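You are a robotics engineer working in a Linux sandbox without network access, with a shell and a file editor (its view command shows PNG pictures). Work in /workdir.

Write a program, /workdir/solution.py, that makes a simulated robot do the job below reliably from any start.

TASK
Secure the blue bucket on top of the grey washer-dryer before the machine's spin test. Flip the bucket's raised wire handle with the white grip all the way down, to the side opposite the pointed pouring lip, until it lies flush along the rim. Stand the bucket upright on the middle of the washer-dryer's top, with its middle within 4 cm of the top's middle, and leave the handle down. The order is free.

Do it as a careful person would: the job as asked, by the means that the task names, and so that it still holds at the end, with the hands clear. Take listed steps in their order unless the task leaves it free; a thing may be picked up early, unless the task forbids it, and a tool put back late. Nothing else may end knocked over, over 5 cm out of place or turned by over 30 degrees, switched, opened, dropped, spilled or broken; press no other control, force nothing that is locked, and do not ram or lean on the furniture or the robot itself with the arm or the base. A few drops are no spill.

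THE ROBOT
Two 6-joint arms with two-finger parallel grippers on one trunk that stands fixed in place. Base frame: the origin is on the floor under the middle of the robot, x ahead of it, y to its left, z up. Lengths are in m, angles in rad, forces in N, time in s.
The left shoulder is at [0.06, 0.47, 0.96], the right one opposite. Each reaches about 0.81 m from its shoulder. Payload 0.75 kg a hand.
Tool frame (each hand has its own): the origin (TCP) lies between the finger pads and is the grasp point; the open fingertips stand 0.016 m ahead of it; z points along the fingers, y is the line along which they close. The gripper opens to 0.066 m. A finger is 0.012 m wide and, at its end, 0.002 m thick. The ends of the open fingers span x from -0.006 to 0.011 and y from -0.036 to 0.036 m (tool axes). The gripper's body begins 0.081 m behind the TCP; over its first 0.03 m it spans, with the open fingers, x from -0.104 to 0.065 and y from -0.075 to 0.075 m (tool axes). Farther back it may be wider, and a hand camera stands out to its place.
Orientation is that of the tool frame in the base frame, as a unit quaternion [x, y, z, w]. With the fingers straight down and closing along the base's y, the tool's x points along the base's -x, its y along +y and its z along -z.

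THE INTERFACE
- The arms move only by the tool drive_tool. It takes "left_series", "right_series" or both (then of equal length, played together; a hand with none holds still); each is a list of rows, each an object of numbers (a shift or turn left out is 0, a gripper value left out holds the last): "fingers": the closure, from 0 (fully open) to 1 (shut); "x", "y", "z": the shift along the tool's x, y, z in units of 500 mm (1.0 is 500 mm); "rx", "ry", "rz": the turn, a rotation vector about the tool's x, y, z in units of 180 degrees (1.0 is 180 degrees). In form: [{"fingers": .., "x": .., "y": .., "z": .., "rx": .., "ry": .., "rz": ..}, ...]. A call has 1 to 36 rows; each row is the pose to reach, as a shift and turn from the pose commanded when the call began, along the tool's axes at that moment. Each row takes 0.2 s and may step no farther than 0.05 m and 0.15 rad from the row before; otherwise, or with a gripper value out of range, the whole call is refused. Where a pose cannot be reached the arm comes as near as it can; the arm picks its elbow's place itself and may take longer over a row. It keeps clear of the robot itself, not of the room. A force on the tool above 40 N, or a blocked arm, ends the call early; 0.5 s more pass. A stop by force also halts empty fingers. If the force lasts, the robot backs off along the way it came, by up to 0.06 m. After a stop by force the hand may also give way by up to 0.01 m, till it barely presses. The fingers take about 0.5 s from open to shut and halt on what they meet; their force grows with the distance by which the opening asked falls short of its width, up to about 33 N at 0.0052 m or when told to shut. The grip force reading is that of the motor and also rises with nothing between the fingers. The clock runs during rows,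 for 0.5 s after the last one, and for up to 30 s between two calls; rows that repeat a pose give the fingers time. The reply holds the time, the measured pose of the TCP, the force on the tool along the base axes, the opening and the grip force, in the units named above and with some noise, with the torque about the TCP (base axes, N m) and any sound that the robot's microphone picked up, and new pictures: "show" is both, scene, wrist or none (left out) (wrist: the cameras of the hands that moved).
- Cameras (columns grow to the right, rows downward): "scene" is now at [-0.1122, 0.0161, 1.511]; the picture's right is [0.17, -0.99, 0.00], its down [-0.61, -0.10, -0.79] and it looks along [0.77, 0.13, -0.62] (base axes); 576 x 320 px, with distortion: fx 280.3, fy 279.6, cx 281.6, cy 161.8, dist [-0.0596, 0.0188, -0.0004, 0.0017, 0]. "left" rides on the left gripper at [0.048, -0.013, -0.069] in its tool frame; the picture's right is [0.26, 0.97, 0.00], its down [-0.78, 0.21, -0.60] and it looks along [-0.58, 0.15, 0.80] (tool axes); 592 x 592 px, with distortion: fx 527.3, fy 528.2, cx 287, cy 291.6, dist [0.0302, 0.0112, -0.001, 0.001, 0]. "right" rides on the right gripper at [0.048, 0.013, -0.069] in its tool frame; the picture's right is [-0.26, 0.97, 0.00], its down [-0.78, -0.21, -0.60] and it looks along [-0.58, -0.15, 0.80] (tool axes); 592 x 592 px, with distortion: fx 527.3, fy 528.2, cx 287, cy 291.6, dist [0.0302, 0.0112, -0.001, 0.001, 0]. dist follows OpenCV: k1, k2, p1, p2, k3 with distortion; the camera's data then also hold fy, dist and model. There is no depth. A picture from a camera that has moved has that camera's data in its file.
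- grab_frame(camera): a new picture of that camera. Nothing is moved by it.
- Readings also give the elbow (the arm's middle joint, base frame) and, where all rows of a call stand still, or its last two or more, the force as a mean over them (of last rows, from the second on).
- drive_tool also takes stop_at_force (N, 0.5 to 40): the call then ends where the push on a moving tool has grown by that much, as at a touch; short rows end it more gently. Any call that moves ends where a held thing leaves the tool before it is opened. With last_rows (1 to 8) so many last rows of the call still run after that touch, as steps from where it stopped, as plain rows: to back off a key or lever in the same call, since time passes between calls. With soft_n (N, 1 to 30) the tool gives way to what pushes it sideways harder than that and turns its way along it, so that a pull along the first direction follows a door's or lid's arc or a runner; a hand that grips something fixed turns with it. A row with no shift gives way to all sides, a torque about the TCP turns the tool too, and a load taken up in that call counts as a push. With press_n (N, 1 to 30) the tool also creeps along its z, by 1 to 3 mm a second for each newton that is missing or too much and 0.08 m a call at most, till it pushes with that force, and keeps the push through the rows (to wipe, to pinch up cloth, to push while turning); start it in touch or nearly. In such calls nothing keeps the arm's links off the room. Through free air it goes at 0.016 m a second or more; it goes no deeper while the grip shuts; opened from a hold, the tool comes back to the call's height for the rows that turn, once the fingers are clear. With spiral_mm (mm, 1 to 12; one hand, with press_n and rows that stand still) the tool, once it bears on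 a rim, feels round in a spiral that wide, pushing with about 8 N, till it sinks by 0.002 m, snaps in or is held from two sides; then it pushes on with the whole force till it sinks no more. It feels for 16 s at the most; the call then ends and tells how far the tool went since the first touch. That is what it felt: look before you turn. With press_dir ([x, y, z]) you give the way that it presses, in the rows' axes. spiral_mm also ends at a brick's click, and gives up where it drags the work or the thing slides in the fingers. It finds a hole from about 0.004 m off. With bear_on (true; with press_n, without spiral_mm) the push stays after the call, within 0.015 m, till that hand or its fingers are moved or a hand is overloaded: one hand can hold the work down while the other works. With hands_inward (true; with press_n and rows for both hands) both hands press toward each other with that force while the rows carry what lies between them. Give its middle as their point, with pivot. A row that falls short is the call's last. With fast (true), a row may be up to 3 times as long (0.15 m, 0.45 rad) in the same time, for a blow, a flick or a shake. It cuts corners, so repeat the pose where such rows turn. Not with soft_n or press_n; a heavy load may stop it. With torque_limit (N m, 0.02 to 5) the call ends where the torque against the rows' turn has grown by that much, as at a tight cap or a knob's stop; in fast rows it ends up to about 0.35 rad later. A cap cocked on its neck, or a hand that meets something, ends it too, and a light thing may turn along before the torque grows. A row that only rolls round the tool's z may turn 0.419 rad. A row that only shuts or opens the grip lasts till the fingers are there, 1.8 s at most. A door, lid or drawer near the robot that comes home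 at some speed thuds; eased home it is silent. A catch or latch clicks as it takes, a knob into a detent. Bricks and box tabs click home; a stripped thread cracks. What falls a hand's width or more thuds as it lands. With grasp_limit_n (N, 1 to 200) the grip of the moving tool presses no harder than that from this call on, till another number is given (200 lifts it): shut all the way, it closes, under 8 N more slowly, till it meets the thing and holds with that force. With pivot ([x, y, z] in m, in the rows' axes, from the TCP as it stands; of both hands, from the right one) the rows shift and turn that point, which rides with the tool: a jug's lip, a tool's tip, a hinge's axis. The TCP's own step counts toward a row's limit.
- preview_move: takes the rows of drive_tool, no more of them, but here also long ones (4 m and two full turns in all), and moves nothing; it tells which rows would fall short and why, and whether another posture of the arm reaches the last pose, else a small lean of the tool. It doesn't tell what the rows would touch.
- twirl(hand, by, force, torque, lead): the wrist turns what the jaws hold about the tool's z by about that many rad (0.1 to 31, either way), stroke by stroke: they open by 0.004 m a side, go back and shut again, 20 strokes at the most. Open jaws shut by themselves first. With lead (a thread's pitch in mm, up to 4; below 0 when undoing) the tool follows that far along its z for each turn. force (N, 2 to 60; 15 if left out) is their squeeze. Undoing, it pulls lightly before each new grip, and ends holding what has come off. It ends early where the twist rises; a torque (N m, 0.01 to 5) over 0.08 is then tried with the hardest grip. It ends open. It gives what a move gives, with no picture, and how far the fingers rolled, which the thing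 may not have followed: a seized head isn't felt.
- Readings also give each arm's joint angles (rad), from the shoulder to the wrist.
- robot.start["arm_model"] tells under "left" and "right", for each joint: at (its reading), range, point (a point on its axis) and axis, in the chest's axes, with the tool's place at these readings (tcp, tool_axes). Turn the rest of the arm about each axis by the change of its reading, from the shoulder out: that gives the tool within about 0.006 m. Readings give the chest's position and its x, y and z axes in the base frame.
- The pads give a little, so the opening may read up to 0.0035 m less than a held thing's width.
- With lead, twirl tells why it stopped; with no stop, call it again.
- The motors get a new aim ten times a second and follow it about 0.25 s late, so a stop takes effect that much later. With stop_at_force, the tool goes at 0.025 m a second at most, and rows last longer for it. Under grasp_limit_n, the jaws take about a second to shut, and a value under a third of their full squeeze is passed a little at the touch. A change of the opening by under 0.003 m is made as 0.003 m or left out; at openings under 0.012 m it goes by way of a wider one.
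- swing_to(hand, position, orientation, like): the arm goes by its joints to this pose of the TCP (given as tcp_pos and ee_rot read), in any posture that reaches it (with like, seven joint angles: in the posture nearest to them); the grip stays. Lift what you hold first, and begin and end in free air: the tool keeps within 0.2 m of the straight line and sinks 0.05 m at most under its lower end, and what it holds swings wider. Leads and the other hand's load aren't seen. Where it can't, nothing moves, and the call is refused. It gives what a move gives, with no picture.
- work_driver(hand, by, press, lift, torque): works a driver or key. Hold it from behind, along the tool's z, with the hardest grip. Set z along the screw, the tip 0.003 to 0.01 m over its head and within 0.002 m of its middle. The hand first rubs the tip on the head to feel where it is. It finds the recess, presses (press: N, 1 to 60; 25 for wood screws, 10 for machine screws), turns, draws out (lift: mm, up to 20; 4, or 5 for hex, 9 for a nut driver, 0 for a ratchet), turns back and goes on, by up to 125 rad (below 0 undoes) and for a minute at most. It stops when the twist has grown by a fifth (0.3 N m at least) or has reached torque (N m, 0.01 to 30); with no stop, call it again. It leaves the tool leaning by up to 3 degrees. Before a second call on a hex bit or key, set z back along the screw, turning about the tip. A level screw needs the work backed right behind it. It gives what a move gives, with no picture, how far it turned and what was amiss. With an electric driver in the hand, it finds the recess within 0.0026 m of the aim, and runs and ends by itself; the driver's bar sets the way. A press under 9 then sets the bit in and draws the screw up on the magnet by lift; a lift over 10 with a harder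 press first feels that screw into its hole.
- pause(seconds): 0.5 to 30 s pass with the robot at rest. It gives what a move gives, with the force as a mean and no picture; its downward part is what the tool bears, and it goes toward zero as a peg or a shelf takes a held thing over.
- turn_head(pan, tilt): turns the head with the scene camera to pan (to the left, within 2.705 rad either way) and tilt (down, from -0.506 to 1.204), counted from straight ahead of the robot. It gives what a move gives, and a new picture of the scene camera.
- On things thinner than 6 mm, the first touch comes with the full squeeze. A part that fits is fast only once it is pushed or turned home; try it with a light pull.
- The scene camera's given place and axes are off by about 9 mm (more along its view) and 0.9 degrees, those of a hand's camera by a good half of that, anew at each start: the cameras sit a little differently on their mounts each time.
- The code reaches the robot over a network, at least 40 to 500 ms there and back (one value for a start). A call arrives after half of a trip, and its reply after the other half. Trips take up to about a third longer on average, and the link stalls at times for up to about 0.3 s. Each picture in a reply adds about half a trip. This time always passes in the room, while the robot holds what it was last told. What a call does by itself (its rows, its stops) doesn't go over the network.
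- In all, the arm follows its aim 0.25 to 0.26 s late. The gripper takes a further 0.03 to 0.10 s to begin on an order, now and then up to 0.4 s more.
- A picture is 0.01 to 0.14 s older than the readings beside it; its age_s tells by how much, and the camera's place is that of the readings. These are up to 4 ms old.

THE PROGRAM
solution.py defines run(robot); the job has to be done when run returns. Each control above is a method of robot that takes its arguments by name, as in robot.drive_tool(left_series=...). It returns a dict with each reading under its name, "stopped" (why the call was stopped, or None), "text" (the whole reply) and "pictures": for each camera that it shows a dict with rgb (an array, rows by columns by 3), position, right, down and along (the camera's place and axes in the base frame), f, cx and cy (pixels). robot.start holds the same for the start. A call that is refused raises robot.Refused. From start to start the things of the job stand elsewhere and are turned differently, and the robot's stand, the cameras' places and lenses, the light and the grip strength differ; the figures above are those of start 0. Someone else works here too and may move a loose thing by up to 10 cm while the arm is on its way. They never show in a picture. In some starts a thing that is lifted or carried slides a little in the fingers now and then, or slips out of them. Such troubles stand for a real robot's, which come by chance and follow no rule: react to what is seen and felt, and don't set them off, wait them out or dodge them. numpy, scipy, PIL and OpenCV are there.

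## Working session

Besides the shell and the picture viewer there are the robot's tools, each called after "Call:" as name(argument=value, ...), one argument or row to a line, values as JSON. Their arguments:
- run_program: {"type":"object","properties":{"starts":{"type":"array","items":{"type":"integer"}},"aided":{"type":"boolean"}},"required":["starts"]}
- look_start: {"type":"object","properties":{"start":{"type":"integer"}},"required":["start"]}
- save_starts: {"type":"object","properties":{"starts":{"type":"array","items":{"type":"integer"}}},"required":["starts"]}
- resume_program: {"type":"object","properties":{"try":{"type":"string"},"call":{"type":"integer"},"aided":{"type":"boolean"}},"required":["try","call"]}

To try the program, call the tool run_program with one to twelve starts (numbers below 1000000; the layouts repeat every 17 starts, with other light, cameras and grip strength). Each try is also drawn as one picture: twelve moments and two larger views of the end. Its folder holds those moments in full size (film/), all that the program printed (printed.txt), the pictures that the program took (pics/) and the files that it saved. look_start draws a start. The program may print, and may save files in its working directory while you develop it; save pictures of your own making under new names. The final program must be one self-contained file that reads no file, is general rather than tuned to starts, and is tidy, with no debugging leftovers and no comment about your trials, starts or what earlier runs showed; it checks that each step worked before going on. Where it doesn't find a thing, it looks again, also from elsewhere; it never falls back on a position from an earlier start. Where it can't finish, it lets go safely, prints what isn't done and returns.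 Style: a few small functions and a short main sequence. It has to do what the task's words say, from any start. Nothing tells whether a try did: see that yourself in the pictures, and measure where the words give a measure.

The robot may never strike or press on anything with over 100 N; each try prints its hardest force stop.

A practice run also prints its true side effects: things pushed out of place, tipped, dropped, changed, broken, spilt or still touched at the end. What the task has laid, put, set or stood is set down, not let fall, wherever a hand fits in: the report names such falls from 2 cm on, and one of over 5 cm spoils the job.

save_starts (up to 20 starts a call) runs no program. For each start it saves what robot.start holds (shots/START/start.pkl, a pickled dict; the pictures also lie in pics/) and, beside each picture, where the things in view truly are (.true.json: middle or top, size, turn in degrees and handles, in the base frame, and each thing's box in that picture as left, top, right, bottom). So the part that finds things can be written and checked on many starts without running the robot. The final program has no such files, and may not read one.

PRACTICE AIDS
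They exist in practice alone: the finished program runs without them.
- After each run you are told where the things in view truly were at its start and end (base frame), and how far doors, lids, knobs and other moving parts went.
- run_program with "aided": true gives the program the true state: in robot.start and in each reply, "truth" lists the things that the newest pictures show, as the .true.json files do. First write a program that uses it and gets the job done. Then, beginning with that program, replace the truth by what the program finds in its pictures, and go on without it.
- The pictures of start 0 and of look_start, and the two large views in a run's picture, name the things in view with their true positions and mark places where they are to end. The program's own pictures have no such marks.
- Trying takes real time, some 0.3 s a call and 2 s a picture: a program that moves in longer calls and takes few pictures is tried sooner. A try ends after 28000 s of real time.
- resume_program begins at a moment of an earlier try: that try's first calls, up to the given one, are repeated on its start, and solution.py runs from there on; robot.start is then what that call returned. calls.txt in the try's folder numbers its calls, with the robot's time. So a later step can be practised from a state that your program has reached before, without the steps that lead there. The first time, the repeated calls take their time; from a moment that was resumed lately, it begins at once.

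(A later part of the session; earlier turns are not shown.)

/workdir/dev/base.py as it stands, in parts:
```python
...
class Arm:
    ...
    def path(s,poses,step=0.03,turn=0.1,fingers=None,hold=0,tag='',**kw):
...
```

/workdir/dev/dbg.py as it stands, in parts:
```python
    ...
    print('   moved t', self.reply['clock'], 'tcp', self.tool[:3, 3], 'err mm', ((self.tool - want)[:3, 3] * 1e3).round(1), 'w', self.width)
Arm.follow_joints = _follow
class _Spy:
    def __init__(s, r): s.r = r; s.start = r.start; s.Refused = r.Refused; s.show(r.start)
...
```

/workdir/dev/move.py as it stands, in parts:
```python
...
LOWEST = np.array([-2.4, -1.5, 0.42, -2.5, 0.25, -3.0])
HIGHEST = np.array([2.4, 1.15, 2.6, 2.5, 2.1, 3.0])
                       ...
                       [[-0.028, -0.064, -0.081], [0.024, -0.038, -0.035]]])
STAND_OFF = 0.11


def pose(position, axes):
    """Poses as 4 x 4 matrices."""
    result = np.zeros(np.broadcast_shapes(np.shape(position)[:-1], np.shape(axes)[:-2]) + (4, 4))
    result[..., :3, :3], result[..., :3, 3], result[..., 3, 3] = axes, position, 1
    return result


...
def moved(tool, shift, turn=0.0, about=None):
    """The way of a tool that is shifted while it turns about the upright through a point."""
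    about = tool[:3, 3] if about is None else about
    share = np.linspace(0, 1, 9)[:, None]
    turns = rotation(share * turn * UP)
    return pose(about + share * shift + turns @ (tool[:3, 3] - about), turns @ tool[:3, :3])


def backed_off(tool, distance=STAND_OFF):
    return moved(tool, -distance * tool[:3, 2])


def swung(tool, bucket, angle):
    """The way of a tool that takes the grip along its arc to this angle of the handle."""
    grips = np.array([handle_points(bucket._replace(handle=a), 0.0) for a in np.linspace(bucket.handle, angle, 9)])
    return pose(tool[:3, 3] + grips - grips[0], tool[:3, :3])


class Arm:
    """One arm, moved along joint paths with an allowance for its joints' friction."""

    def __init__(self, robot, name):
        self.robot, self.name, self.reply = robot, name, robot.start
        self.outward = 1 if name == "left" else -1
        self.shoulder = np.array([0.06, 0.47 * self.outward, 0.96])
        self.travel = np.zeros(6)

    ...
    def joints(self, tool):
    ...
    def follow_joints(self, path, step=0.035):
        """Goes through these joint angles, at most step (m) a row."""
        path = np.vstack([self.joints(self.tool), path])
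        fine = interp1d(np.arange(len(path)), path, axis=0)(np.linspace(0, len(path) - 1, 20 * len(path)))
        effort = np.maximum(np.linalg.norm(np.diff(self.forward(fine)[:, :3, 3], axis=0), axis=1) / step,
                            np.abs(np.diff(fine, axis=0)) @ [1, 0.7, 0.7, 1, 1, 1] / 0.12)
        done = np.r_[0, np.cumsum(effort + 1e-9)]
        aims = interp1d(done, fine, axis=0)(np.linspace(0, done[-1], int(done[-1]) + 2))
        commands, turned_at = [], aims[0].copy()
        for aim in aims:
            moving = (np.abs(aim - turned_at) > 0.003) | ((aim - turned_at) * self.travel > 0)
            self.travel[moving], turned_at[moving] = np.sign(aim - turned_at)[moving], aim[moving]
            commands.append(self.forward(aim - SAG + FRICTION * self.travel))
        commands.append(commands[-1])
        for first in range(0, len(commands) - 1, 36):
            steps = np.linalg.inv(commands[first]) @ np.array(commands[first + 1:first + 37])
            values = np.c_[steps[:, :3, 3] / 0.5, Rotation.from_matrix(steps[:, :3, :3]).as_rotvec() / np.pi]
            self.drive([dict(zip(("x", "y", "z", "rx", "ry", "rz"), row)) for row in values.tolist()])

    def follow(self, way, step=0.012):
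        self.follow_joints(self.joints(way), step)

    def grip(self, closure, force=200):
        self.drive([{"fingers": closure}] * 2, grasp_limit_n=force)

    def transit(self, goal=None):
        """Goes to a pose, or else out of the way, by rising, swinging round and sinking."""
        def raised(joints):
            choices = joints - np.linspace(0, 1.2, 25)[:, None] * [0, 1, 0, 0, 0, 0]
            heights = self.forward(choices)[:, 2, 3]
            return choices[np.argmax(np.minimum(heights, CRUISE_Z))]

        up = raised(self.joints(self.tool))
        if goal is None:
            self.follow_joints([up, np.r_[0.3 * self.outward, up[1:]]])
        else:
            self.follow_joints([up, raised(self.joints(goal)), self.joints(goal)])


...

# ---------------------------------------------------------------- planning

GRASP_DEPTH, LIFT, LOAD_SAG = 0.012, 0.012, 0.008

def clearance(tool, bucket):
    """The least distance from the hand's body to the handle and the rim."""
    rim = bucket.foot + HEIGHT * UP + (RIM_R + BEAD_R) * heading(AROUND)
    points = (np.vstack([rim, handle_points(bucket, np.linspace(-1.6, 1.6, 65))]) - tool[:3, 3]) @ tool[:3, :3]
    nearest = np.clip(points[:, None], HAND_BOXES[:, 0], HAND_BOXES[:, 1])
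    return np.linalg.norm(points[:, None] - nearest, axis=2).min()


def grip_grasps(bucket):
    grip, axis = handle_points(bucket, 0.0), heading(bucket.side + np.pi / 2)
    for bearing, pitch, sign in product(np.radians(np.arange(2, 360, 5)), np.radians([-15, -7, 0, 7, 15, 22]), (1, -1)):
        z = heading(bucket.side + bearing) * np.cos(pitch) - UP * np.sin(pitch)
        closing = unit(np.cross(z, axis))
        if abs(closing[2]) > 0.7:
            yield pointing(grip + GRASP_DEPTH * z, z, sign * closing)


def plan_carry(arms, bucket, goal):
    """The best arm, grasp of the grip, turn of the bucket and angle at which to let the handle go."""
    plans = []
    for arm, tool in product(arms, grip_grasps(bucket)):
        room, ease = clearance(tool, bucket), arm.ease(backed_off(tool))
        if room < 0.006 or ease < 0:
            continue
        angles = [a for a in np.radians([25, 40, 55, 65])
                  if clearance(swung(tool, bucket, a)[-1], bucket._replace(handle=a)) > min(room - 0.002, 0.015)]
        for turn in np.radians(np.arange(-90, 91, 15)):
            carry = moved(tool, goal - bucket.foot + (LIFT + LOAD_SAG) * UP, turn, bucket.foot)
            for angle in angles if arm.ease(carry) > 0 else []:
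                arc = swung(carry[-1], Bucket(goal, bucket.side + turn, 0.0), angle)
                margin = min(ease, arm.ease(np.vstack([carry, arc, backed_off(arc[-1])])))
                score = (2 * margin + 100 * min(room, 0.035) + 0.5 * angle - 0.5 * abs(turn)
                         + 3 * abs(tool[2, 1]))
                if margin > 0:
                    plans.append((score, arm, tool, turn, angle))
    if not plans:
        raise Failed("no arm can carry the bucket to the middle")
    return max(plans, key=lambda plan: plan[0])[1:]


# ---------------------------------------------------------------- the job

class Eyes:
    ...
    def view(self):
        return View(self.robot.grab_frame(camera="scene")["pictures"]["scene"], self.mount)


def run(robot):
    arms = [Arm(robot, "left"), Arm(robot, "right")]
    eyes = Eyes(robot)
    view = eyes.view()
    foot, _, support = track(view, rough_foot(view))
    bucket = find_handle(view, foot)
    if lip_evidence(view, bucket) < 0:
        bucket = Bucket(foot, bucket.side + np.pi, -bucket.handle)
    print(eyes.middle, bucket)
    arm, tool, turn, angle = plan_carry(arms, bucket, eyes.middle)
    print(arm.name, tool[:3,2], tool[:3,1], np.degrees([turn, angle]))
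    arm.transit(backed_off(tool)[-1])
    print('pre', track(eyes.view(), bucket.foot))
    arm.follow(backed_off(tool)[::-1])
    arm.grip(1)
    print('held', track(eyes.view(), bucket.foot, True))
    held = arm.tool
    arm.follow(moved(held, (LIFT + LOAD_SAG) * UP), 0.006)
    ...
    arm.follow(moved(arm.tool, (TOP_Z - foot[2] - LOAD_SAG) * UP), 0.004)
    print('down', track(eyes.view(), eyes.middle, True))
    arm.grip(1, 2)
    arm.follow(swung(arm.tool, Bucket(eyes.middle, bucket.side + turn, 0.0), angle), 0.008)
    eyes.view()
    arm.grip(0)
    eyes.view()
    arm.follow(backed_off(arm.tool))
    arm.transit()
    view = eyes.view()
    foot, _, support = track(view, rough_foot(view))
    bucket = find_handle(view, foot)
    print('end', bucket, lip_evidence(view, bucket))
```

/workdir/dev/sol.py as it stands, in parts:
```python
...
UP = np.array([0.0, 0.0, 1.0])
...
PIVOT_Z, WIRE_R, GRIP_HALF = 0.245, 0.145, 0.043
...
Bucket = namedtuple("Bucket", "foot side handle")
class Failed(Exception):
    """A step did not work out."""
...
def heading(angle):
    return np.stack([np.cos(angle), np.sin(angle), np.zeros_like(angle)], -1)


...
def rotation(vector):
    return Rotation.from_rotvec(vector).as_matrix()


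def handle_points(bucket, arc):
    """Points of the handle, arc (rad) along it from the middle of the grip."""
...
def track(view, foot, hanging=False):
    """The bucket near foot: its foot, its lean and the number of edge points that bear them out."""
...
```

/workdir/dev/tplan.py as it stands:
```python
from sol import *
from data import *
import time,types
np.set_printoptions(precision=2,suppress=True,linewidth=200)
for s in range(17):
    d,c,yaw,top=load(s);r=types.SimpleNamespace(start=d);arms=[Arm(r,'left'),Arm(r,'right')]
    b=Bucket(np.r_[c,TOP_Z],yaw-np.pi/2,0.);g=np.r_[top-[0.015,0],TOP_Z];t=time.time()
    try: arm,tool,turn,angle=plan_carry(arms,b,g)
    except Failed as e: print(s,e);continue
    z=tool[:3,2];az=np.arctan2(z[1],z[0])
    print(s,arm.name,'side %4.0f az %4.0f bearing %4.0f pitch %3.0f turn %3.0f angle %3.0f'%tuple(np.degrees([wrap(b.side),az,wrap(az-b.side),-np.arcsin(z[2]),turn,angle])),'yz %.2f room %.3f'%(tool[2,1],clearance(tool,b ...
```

View /workdir/runs/009_start3/film.png

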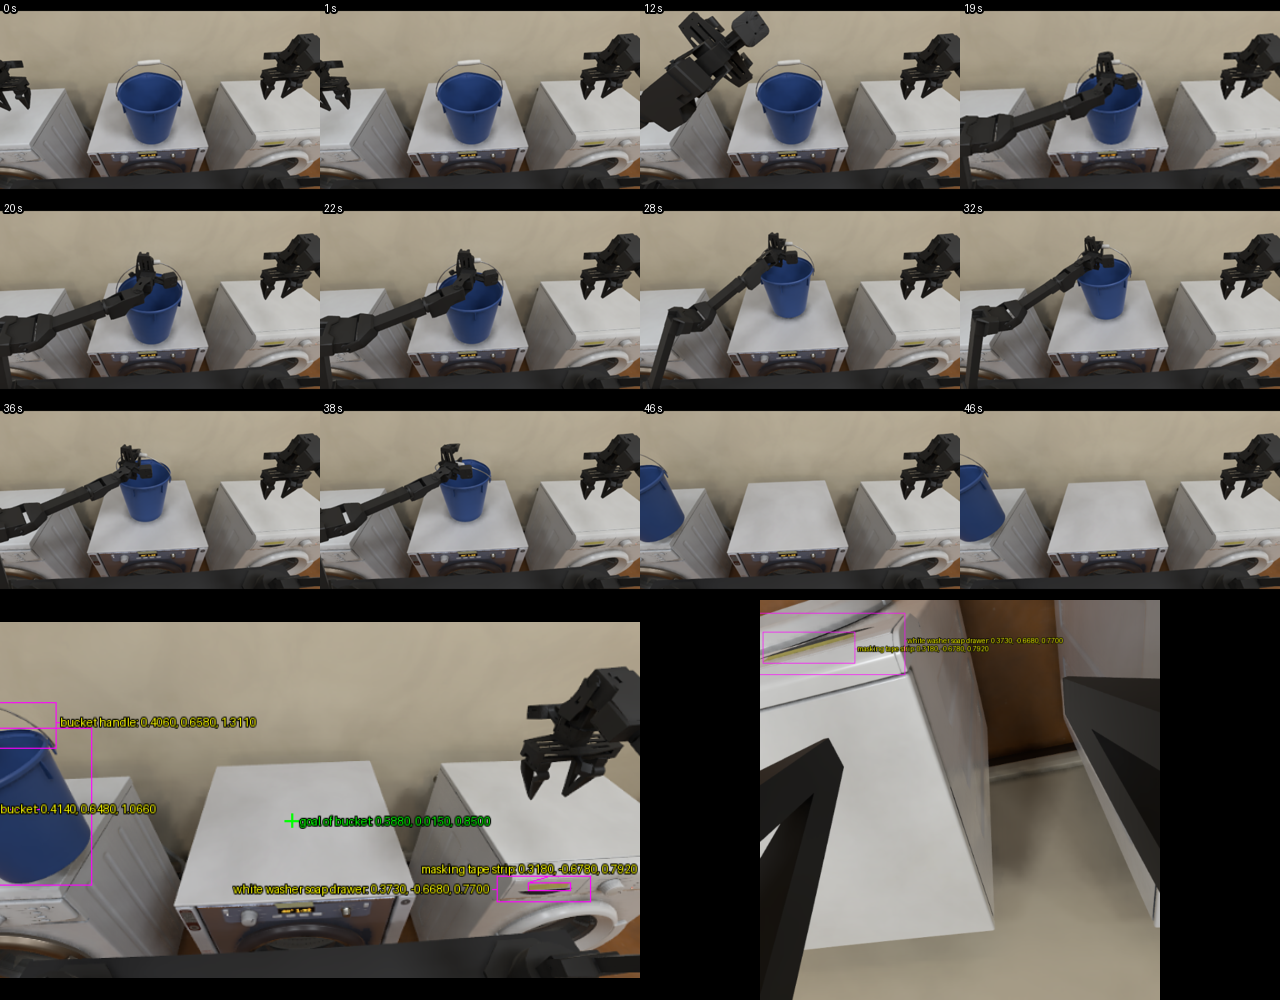

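```bash
cd /workdir/dev; python3 - <<'EOF'
s=open('move.py').read()
i=s.index('def swung(');j=s.index('class Arm:')
s=s[:i]+'''def swung(tool, bucket, angle, nod=0.0):
    """The way of a tool that takes the grip along its arc to angle, turning by nod about the grip."""
    share = np.linspace(0, 1, 9)
    grips = np.array([handle_points(bucket._replace(handle=a), 0.0) for a in np.linspace(bucket.handle, angle, 9)])
    turns = rotation(nod * share[:, None] * heading(bucket.side + np.pi / 2))
    return pose(grips + turns @ (tool[:3, 3] - grips[0]), turns @ tool[:3, :3])


'''+s[j:]
s=s.replace("path = np.vstack([self.joints(self.tool), path])","path = np.unwrap(np.vstack([self.joints(self.tool), path]), axis=0)\n        path[1:] = np.clip(path[1:], LOWEST - 0.03, HIGHEST + 0.03)")
i=s.index('    def transit(');j=s.index('# ---------------------------------------------------------------- planning')
s=s[:i]+'''    def transit(self, goal=None):
        """Goes to a pose, or else out of the way, by rising, swinging round and sinking."""
        parked = np.r_[0.3 * self.outward, RAISED, 0.0, 0.6, 0.0]
        if goal is None:
            now = self.joints(self.tool)
            self.follow_joints([np.r_[now[0], RAISED, now[3:]], parked])
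        else:
            end = self.joints(goal)
            self.follow_joints([parked, np.r_[end[0], RAISED, end[3:]], end])


'''+s[j:]
s=s.replace("STAND_OFF = 0.11\n","STAND_OFF = 0.11\nRAISED = [-0.2, 1.25]\n")
i=s.index('def plan_carry(');j=s.index('# ---------------------------------------------------------------- the job')
s=s[:i]+'''def releases(tool, bucket):
    """Angles of the handle, with nods of the tool, at which the fingers can come away from the grip.

    A handle that falls toward the hand wedges on the lower finger unless it is far down
    and the finger slopes away from it."""
    pitch = -np.arcsin(tool[2, 2])
    if tool[:3, 2] @ heading(bucket.side) < 0:
        options = [(np.radians(60), pitch - slope) for slope in np.radians([22, 35])]
    else:
        options = [(angle, 0.0) for angle in np.radians([25, 40, 55])]
    least = min(clearance(tool, bucket) - 0.002, 0.015)
    return [(angle, nod) for angle, nod in options
            if clearance(swung(tool, bucket, angle, nod)[-1], bucket._replace(handle=angle)) > least]


def plan_carry(arms, bucket, goal):
    """The best arm, grasp of the grip, turn of the bucket and release of the handle."""
    plans = []
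    for arm, tool in product(arms, grip_grasps(bucket)):
        room, ease = clearance(tool, bucket), arm.ease(backed_off(tool))
        if room < 0.006 or ease < 0:
            continue
        merit = 100 * min(room, 0.035) + 3 * abs(tool[2, 1]) + 0.5 * np.sign(tool[:3, 2] @ heading(bucket.side))
        for turn, release in product(np.radians(np.arange(-90, 91, 15)), releases(tool, bucket)):
            carry = moved(tool, goal - bucket.foot + (LIFT + LOAD_SAG) * UP, turn, bucket.foot)
            arc = swung(carry[-1], Bucket(goal, bucket.side + turn, 0.0), *release)
            margin = min(ease, arm.ease(np.vstack([carry, arc, backed_off(arc[-1])])))
            if margin > 0:
                plans.append((merit + 2 * margin + 0.5 * release[0] - 0.5 * abs(turn), arm, tool, turn, release))
    if not plans:
        raise Failed("no arm can carry the bucket to the middle")
    return max(plans, key=lambda plan: plan[0])[1:]


'''+s[j:]
s=s.replace("[-15, -7, 0, 7, 15, 22]","[-7, 0, 7, 15, 22]").replace("LIFT, LOAD_SAG = 0.012, 0.012, 0.008","LIFT, LOAD_SAG = 0.012, 0.014, 0.008")
i=s.index('    arm, tool, turn, angle = plan_carry');j=s.index('    arm.transit()\n')
s=s[:i]+'''    arm, tool, turn, release = plan_carry(arms, bucket, eyes.middle)
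    print(arm.name, tool[:3,2], tool[:3,1], np.degrees([turn, *release]))
    arm.transit(backed_off(tool)[-1])
    print('pre', track(eyes.view(), bucket.foot))
    arm.follow(backed_off(tool)[::-1])
    arm.follow(tool)
    arm.grip(1)
    held = arm.tool
    arm.follow(moved(held, (LIFT + LOAD_SAG) * UP), 0.006)
    print('lifted', track(eyes.view(), bucket.foot + LIFT * UP, True))
    for leg in np.split(moved(moved(held, LIFT * UP)[-1], eyes.middle - bucket.foot, turn, bucket.foot), 3):
        arm.follow(leg, 0.008)
    foot, lean, support = track(eyes.view(), eyes.middle + LIFT * UP, True)
    print('over', foot, lean, support)
    down = moved(arm.tool, eyes.middle - foot - 0.005 * UP)[-1]
    arm.follow(moved(arm.tool, (eyes.middle - foot) * [1, 1, 0]), 0.005)
    arm.follow(down, 0.004)
    arm.grip(1, 2)
    foot, lean, support = track(eyes.view(), eyes.middle, True)
    side = bucket.side + turn
    handle = (arm.tool[:3, 3] - GRASP_DEPTH * arm.tool[:3, 2] - foot) @ heading(side) / WIRE_R
    print('down', foot, lean, support, np.degrees(handle))
    arm.follow(swung(arm.tool, Bucket(foot, side, handle), *release), 0.008)
    eyes.view()
    arm.grip(0.45)
    eyes.view()
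    arm.follow(backed_off(arm.tool))
'''+s[j:]
open('move.py','w').write(s)
s=open('dbg.py').read()
s=s.replace("Arm.follow_joints = _follow\n","""    lag = self.joints(self._cmd) - self.joints(self.tool)
    print('   LAG', *np.r_[self.joints(self.tool), lag, self.travel, self.width, self.tool[:3, 3]].round(4))
Arm.follow_joints = _follow
_dr = Arm.drive
def _drive(self, rows, **k):
    if not hasattr(self, '_cmd'): self._cmd = self.tool
    v = np.array([rows[-1].get(n, 0) for n in ('x', 'y', 'z', 'rx', 'ry', 'rz')])
    self._cmd = self._cmd @ pose(v[:3] * 0.5, rotation(v[3:] * np.pi))
    _dr(self, rows, **k)
Arm.drive = _drive
""")
open('dbg.py','w').write(s)
EOF
cat > last.sh <<'EOF'
n=$(ls /workdir/runs | tail -1 | cut -d_ -f1); for d in /workdir/runs/${n}_*start${1:-*}; do echo "== $d"; grep -v LAG $d/log.txt | sed 's/array//g; s/np.float64//g; s/\([0-9]\.[0-9][0-9][0-9]\)[0-9]*/\1/g; s/[][(),]//g; s/  */ /g' | awk '/TRUE/{if($0==l)next; l=$0} {print}' | cut -c1-170; done
EOF
cat see.py move.py > sol.py; sed -i 's/arm,tool,turn,angle=plan/arm,tool,turn,(angle,nod)=plan/' tplan.py; python3 tplan.py | cut -c1-90; cat sol.py dbg.py > ../solution.py
```

```text
0 left side -162 az    0 bearing  162 pitch  -0 turn   0 angle  60 yz 1.00 room 0.038 [-1.
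1 left side  114 az  -64 bearing -178 pitch  -7 turn   0 angle  60 yz -0.99 room 0.043 [-0
2 left side -103 az  -96 bearing    7 pitch  -0 turn  15 angle  55 yz -1.00 room 0.042 [-0
3 left side -174 az   -7 bearing  167 pitch  -7 turn -15 angle  60 yz 0.99 room 0.040 [-1.
4 left side -119 az  -72 bearing   47 pitch  15 turn  15 angle  25 yz 0.93 room 0.029 [-0.
5 left side   63 az -100 bearing -163 pitch  -0 turn  30 angle  60 yz -1.00 room 0.038 [-0
6 left side  -31 az   -9 bearing   22 pitch   7 turn   0 angle  40 yz 0.99 room 0.035 [-0.
7 left side -110 az  -88 bearing   22 pitch  -0 turn  30 angle  25 yz -1.00 room 0.035 [-0
8 left side -104 az  -82 bearing   22 pitch  -0 turn  30 angle  25 yz -1.00 room 0.035 [-0
9 left side  -18 az   -6 bearing   12 pitch  -0 turn   0 angle  25 yz 1.00 room 0.038 [-1.
10 left side  -95 az  -78 bearing   17 pitch  -0 turn   0 angle  55 yz -1.00 room 0.038 [-
11 left side   60 az -103 bearing -163 pitch  -0 turn  30 angle  60 yz -1.00 room 0.038 [-
12 left side -127 az  -85 bearing   42 pitch  15 turn  30 angle  40 yz 0.94 room 0.032 [-0
13 left side -126 az -104 bearing   22 pitch  -7 turn  30 angle  25 yz -0.99 room 0.032 [-
14 left side -131 az    6 bearing  137 pitch  -0 turn -30 angle  60 yz -1.00 room 0.023 [-
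15 left side -124 az  -82 bearing   42 pitch   7 turn  30 angle  25 yz 0.99 room 0.028 [-0
16 left side -123 az -101 bearing   22 pitch  -0 turn  30 angle  40 yz -1.00 room 0.035 [-
```

Call:
run_program(
  starts=[3,14,1],
  aided=true,
)

```text
start 3: the program ran to its end; ended at 53 s after 24 calls; force stops 0; side effects: none; picture: runs/010_start3/film.png
truly, at the start (base frame, m): bucket handle middle [0.421, -0.006, 1.23], turned to 0.0 degrees (shut 93.0, open -93.0); bucket middle [0.421, -0.006, 0.984], turned -84.0 degrees; slim washer power button middle [0.326, 0.679, 0.801], slid to -0.0 (shut 0.0, open 0.002); masking tape strip middle [0.318, -0.678, 0.792], turned -90.0 degrees; slim washer prewash button middle [0.326, 0.713, 0.799], slid to -0.0 (shut 0.0, open 0.002); white washer soap drawer middle [0.373, -0.668, 0.77], slid to 0.0 (shut 0.0, open 0.17)
truly, at the end (base frame, m): bucket handle middle [0.426, 0.063, 1.09], turned to 93.0 degrees (shut 93.0, open -93.0); bucket middle [0.55, 0.017, 0.984], turned -111.0 degrees; masking tape strip middle [0.318, -0.678, 0.792], turned -90.0 degrees; white washer soap drawer middle [0.373, -0.668, 0.77], slid to 0.0 (shut 0.0, open 0.17)
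truly, parts that move: bucket handle turns from 93 (shut) to -93 (open) degrees: 0 at the start, -0.7 to 93 on the way, 93 at the end; slim washer power button slides from 0 (shut) to 2 (open) mm: -0 at the start, -0 to -0 on the way, -0 at the end; slim washer prewash button slides from 0 (shut) to 2 (open) mm: -0 at the start, -0 to -0 on the way, -0 at the end; white washer soap drawer slides from 0 (shut) to 170 (open) mm: 0 at the start, 0 to 0 on the way, 0 at the end; grey washer-dryer prewash button slides from 0 (shut) to 2 (open) mm: -0 at the start, -0 to -0 on the way, -0 at the end; grey washer-dryer rinse plus button slides from 0 (shut) to 2 (open) mm: -0 at the start, -0 to -0 on the way, -0 at the end; grey washer-dryer delay button slides from 0 (shut) to 2 (open) mm: -0 at the start, -0 to -0 on the way, -0 at the end; grey washer-dryer spin dial turns from -90 (shut) to 90 (open) degrees: 30 at the start, 30 to 30 on the way, 30 at the end

start 14: the program crashed; ended at 29 s after 11 calls; force stops 1, the hardest at 40 N; side effects: bucket/bail is still touched; picture: runs/010_start14/film.png
truly, at the start (base frame, m): bucket handle middle [0.531, 0.041, 1.23], turned to 0.0 degrees (shut 93.0, open -93.0); bucket middle [0.531, 0.041, 0.984], turned -41.0 degrees; masking tape strip middle [0.318, -0.578, 0.792], turned -90.0 degrees; white washer soap drawer middle [0.373, -0.568, 0.77], slid to 0.0 (shut 0.0, open 0.17); grey washer-dryer program dial middle [0.277, 0.236, 0.797], turned to 45.0 degrees (shut 0.0, open 315.0)
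truly, at the end (base frame, m): bucket handle middle [0.531, 0.049, 1.23], turned to -3.8 degrees (shut 93.0, open -93.0); bucket middle [0.525, 0.043, 0.985], turned -41.0 degrees; masking tape strip middle [0.318, -0.578, 0.792], turned -90.0 degrees; white washer soap drawer middle [0.373, -0.568, 0.77], slid to 0.0 (shut 0.0, open 0.17)
truly, parts that move: bucket handle turns from 93 (shut) to -93 (open) degrees: 0 at the start, -3.8 to 0 on the way, -3.8 at the end; white washer soap drawer slides from 0 (shut) to 170 (open) mm: 0 at the start, 0 to 0 on the way, 0 at the end; grey washer-dryer program dial turns from 0 (shut) to 315 (open) degrees: 45 at the start, 45 to 45 on the way, 45 at the end
Traceback (most recent call last):
  File "solution.py", line 538, in run
    try: _run(_Spy(robot))
         ~~~~^^^^^^^^^^^^^
  File "solution.py", line 479, in run
    arm.follow(leg, 0.008)
    ~~~~~~~~~~^^^^^^^^^^^^
  File "solution.py", line 374, in follow
    self.follow_joints(self.joints(way), step)
    ~~~~~~~~~~~~~~~~~~^^^^^^^^^^^^^^^^^^^^^^^^
  File "solution.py", line 506, in _follow
    _fj(self, path, *a, **k)
    ~~~^^^^^^^^^^^^^^^^^^^^^
  File "solution.py", line 371, in follow_joints
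    self.drive([dict(zip(("x", "y", "z", "rx", "ry", "rz"), row)) for row in values.tolist()])
    ~~~~~~~~~~^^^^^^^^^^^^^^^^^^^^^^^^^^^^^^^^^^^^^^^^^^^^^^^^^^^^^^^^^^^^^^^^^^^^^^^^^^^^^^^^
  File "solution.py", line 517, in _drive
    _dr(self, rows, **k)
    ~~~^^^^^^^^^^^^^^^^^
  File "solution.py", line 351, in drive
    raise Failed(f"the {self.name} arm was stopped: {self.reply['stopped']}")
<run_path>.Failed: the left arm was stopped: stopped in row 4 (left hand): the force on the tool passed its limit at 40 N (the readings are from after the stop); the commanded pose is now the measured one

start 1: the program ran to its end; ended at 56 s after 24 calls; force stops 0; side effects: none; picture: runs/010_start1/film.png
truly, at the start (base frame, m): bucket handle middle [0.49, 0.047, 1.23], turned to 0.0 degrees (shut 93.0, open -93.0); bucket middle [0.49, 0.047, 0.984], turned -156.0 degrees; grey washer-dryer power button middle [0.337, 0.341, 0.817], slid to -0.0 (shut 0.0, open 0.002); masking tape strip middle [0.368, -0.528, 0.792], turned -90.0 degrees; grey washer-dryer program dial middle [0.327, 0.286, 0.797], turned to 45.0 degrees (shut 0.0, open 315.0); white washer soap drawer middle [0.423, -0.518, 0.77], slid to 0.0 (shut 0.0, open 0.17); masking tape strip middle [0.338, 0.171, 0.831], turned -90.0 degrees
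truly, at the end (base frame, m): bucket handle middle [0.586, 0.291, 1.09], turned to 93.0 degrees (shut 93.0, open -93.0); bucket middle [0.638, 0.169, 0.984], turned -157.0 degrees; masking tape strip middle [0.368, -0.528, 0.792], turned -90.0 degrees; white washer soap drawer middle [0.423, -0.518, 0.77], slid to 0.0 (shut 0.0, open 0.17)
truly, parts that move: bucket handle turns from 93 (shut) to -93 (open) degrees: 0 at the start, -0.3 to 93 on the way, 93 at the end; grey washer-dryer power button slides from 0 (shut) to 2 (open) mm: -0 at the start, -0 to -0 on the way, -0 at the end; grey washer-dryer program dial turns from 0 (shut) to 315 (open) degrees: 45 at the start, 45 to 45 on the way, 45 at the end; white washer soap drawer slides from 0 (shut) to 170 (open) mm: 0 at the start, 0 to 0 on the way, 0 at the end
```

```bash
cd /workdir; sh dev/last.sh
```

```text
== /workdir/runs/010_start1
 TRUE 0.49 0.047 0.984 side 1.99 tilt 0 z 0.852 1.117 grip 0.49 0.047 1.243 0.0
0.621 0.178 0.852 Bucketfoot=0.475 0.058 0.852 side=8.272 handle=-0.0
left 0.435 -0.892 0.122 0.05 -0.111 -0.993 0. 60. -29.
 moved t 15.6 tcp 0.433 0.146 1.226 err mm 1.2 0.9 -3.7 w 0.066
pre 0.475 0.058 0.852 -0. -0.001 88.704
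 moved t 19.3 tcp 0.482 0.045 1.24 err mm 2.2 -1.4 -4. w 0.066
 moved t 20.6 tcp 0.481 0.045 1.239 err mm 1. -1.6 -4.6 w 0.066
 TRUE 0.489 0.049 0.985 side 1.99 tilt 0 z 0.852 1.118 grip 0.489 0.049 1.243 0.3
 TRUE 0.49 0.049 1.004 side 1.99 tilt 0 z 0.87 1.137 grip 0.489 0.048 1.262 -0.3
 moved t 24.1 tcp 0.479 0.046 1.262 err mm 0.4 -1. -2.8 w 0.016
lifted 0.476 0.059 0.872 0.001 -0.012 92.266
 TRUE 0.527 0.078 0.992 side 1.99 tilt 0 z 0.858 1.126 grip 0.529 0.079 1.25 -0.2
 moved t 27.4 tcp 0.519 0.078 1.252 err mm 4. 0.3 -5.7 w 0.016
 TRUE 0.58 0.124 0.997 side 1.99 tilt 0 z 0.864 1.13 grip 0.581 0.123 1.255 -0.2
 moved t 30.3 tcp 0.571 0.123 1.257 err mm 0.4 0.1 0.2 w 0.016
 TRUE 0.634 0.168 0.994 side 1.99 tilt 0 z 0.86 1.128 grip 0.637 0.167 1.252 -0.3
 moved t 33.1 tcp 0.625 0.167 1.256 err mm 0.4 -1.1 -1.6 w 0.016
over 0.617 0.18 0.861 0.005 -0.008 99.130
 TRUE 0.638 0.167 0.995 side 1.99 tilt 0 z 0.861 1.129 grip 0.64 0.166 1.254 -0.3
 moved t 35.0 tcp 0.629 0.166 1.257 err mm 0.3 0.8 1. w 0.016
 TRUE 0.64 0.165 0.985 side 1.99 tilt 0 z 0.852 1.117 grip 0.639 0.166 1.243 0.4
 moved t 36.9 tcp 0.628 0.166 1.246 err mm -0.7 1. 4.5 w 0.016
 TRUE 0.639 0.165 0.985 side 1.99 tilt 0 z 0.852 1.117 grip 0.639 0.167 1.243 0.5
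down 0.626 0.178 0.851 0.003 -0.019 104.101 0.354
 TRUE 0.64 0.166 0.984 side 1.97 tilt 0 z 0.852 1.117 grip 0.589 0.285 1.164 62.5
 moved t 43.8 tcp 0.579 0.277 1.166 err mm 2.2 -2.4 -1. w 0.016
 TRUE 0.64 0.166 0.984 side 1.97 tilt 0 z 0.852 1.117 grip 0.587 0.29 1.155 66.7
 TRUE 0.638 0.169 0.984 side 1.97 tilt 0 z 0.852 1.117 grip 0.581 0.304 1.089 93.0
 moved t 49.4 tcp 0.533 0.372 1.209 err mm -1.5 1.6 2.7 w 0.036
 moved t 55.5 tcp 0.492 0.605 1.411 err mm -5.9 -0.9 11.2 w 0.036
end Bucketfoot=0.621 0.181 0.852 side=1.989 handle=1.623 24.092
== /workdir/runs/010_start14
 TRUE 0.531 0.041 0.984 side -2.29 tilt 0 z 0.852 1.117 grip 0.531 0.041 1.243 0.0
0.592 0.115 0.852 Bucketfoot=0.538 0.041 0.852 side=3.979 handle=-0.0
left 0.993 -0. -0.122 -0.121 -0.134 -0.984 -15. 60. -28.
 moved t 18.3 tcp 0.443 0.04 1.248 err mm 1.8 -1.3 -6.2 w 0.066
pre 0.538 0.041 0.852 -0. -0. 71.976
 moved t 21.6 tcp 0.551 0.04 1.24 err mm 1.5 -1.4 -0.5 w 0.066
 moved t 22.6 tcp 0.553 0.04 1.228 err mm 2.9 -0.7 -12.7 w 0.066
 TRUE 0.527 0.041 0.986 side -2.29 tilt 0 z 0.852 1.119 grip 0.529 0.043 1.244 -0.6
 TRUE 0.525 0.043 0.984 side -2.29 tilt 0 z 0.852 1.117 grip 0.531 0.049 1.243 -3.4
 moved t 27.8 tcp 0.553 0.046 1.236 err mm 4.9 -0.7 -18.1 w 0.018
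lifted 0.533 0.043 0.852 0. -0.016 100.838
 STOPPED stopped in row 4 left hand: the force on the tool passed its limit at 40 N the readings are from after the stop; the commanded pose is now the measured one
 >> stops so far: 1 the hardest at 40 N
 >> stopped in row 4 left hand: the force on the tool passed its limit at 40 N the readings are from after the stop; the commanded pose is now the measured one
 TRUE 0.525 0.043 0.985 side -2.29 tilt 0 z 0.852 1.118 grip 0.531 0.049 1.243 -3.8
== /workdir/runs/010_start3
 TRUE 0.421 -0.006 0.984 side -3.04 tilt 0 z 0.852 1.117 grip 0.421 -0.006 1.243 0.0
0.592 0.008 0.852 Bucketfoot= 0.426 -0.011 0.852 side=3.246 handle=0.0
left 0.971 -0.206 0.122 -0.127 -0.013 0.992 -15. 60. -29.
 moved t 17.4 tcp 0.333 0.009 1.227 err mm 1.7 -0.3 -3.5 w 0.066
pre 0.426 -0.011 0.852 -0. -0.001 77.329
 moved t 20.3 tcp 0.439 -0.014 1.242 err mm 0.6 -0.4 -1.1 w 0.066
 moved t 21.4 tcp 0.439 -0.014 1.244 err mm 0.5 -0.5 0. w 0.066
 TRUE 0.421 -0.006 0.985 side -3.04 tilt 0 z 0.852 1.117 grip 0.421 -0.006 1.243 0.0
 TRUE 0.42 -0.011 0.994 side -3.04 tilt 1 z 0.86 1.129 grip 0.422 -0.007 1.253 -0.7
 moved t 24.3 tcp 0.44 -0.015 1.256 err mm 1.4 -1.3 -12.4 w 0.012
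lifted 0.427 -0.018 0.863 -0.022 -0.06 56.782
 TRUE 0.467 -0.01 1.0 side -3.11 tilt 2 z 0.86 1.14 grip 0.462 -0.002 1.258 -0.2
 moved t 26.4 tcp 0.479 -0.011 1.261 err mm -0.7 -1.8 1.3 w 0.012
 TRUE 0.527 0.002 1.0 side 3.07 tilt 2 z 0.863 1.137 grip 0.526 0.009 1.259 0.3
 moved t 28.8 tcp 0.542 -0.003 1.261 err mm 1.2 0.8 0.7 w 0.012
 TRUE 0.59 0.008 0.999 side 2.97 tilt 2 z 0.861 1.137 grip 0.588 0.016 1.257 0.5
 moved t 32.0 tcp 0.603 0.002 1.259 err mm 0.3 -0.3 -0.7 w 0.012
over 0.599 -0.004 0.866 -0.037 -0.026 60.610
 TRUE 0.585 0.02 0.986 side 2.97 tilt 1 z 0.85 1.122 grip 0.585 0.024 1.245 -0.2
 moved t 34.0 tcp 0.6 0.01 1.247 err mm 3.5 -4.1 -12.8 w 0.012
 TRUE 0.585 0.021 0.987 side 2.97 tilt 2 z 0.85 1.124 grip 0.58 0.029 1.246 1.8
 moved t 35.7 tcp 0.596 0.015 1.248 err mm -1.1 0.6 6.8 w 0.012
 TRUE 0.585 0.021 0.987 side 2.97 tilt 2 z 0.851 1.123 grip 0.58 0.029 1.245 2.2
down 0.594 0.01 0.853 -0.035 -0.023 72.653 4.098
 TRUE 0.561 0.014 0.984 side 2.81 tilt 0 z 0.852 1.117 grip 0.453 0.051 1.189 51.0
 moved t 41.8 tcp 0.478 0.035 1.179 err mm -4.2 1.3 9.9 w 0.014
 TRUE 0.561 0.014 0.984 side 2.81 tilt 0 z 0.852 1.117 grip 0.446 0.054 1.179 55.8
 TRUE 0.55 0.017 0.984 side 2.78 tilt 0 z 0.852 1.117 grip 0.414 0.068 1.089 93.0
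 moved t 46.0 tcp 0.387 0.087 1.216 err mm 0.4 1.8 2.8 w 0.036
 moved t 52.9 tcp 0.49 0.606 1.406 err mm -7.7 0.3 6.5 w 0.036
end Bucketfoot=0.557 0.011 0.852 side=2.757 handle=1.623 18.260
```

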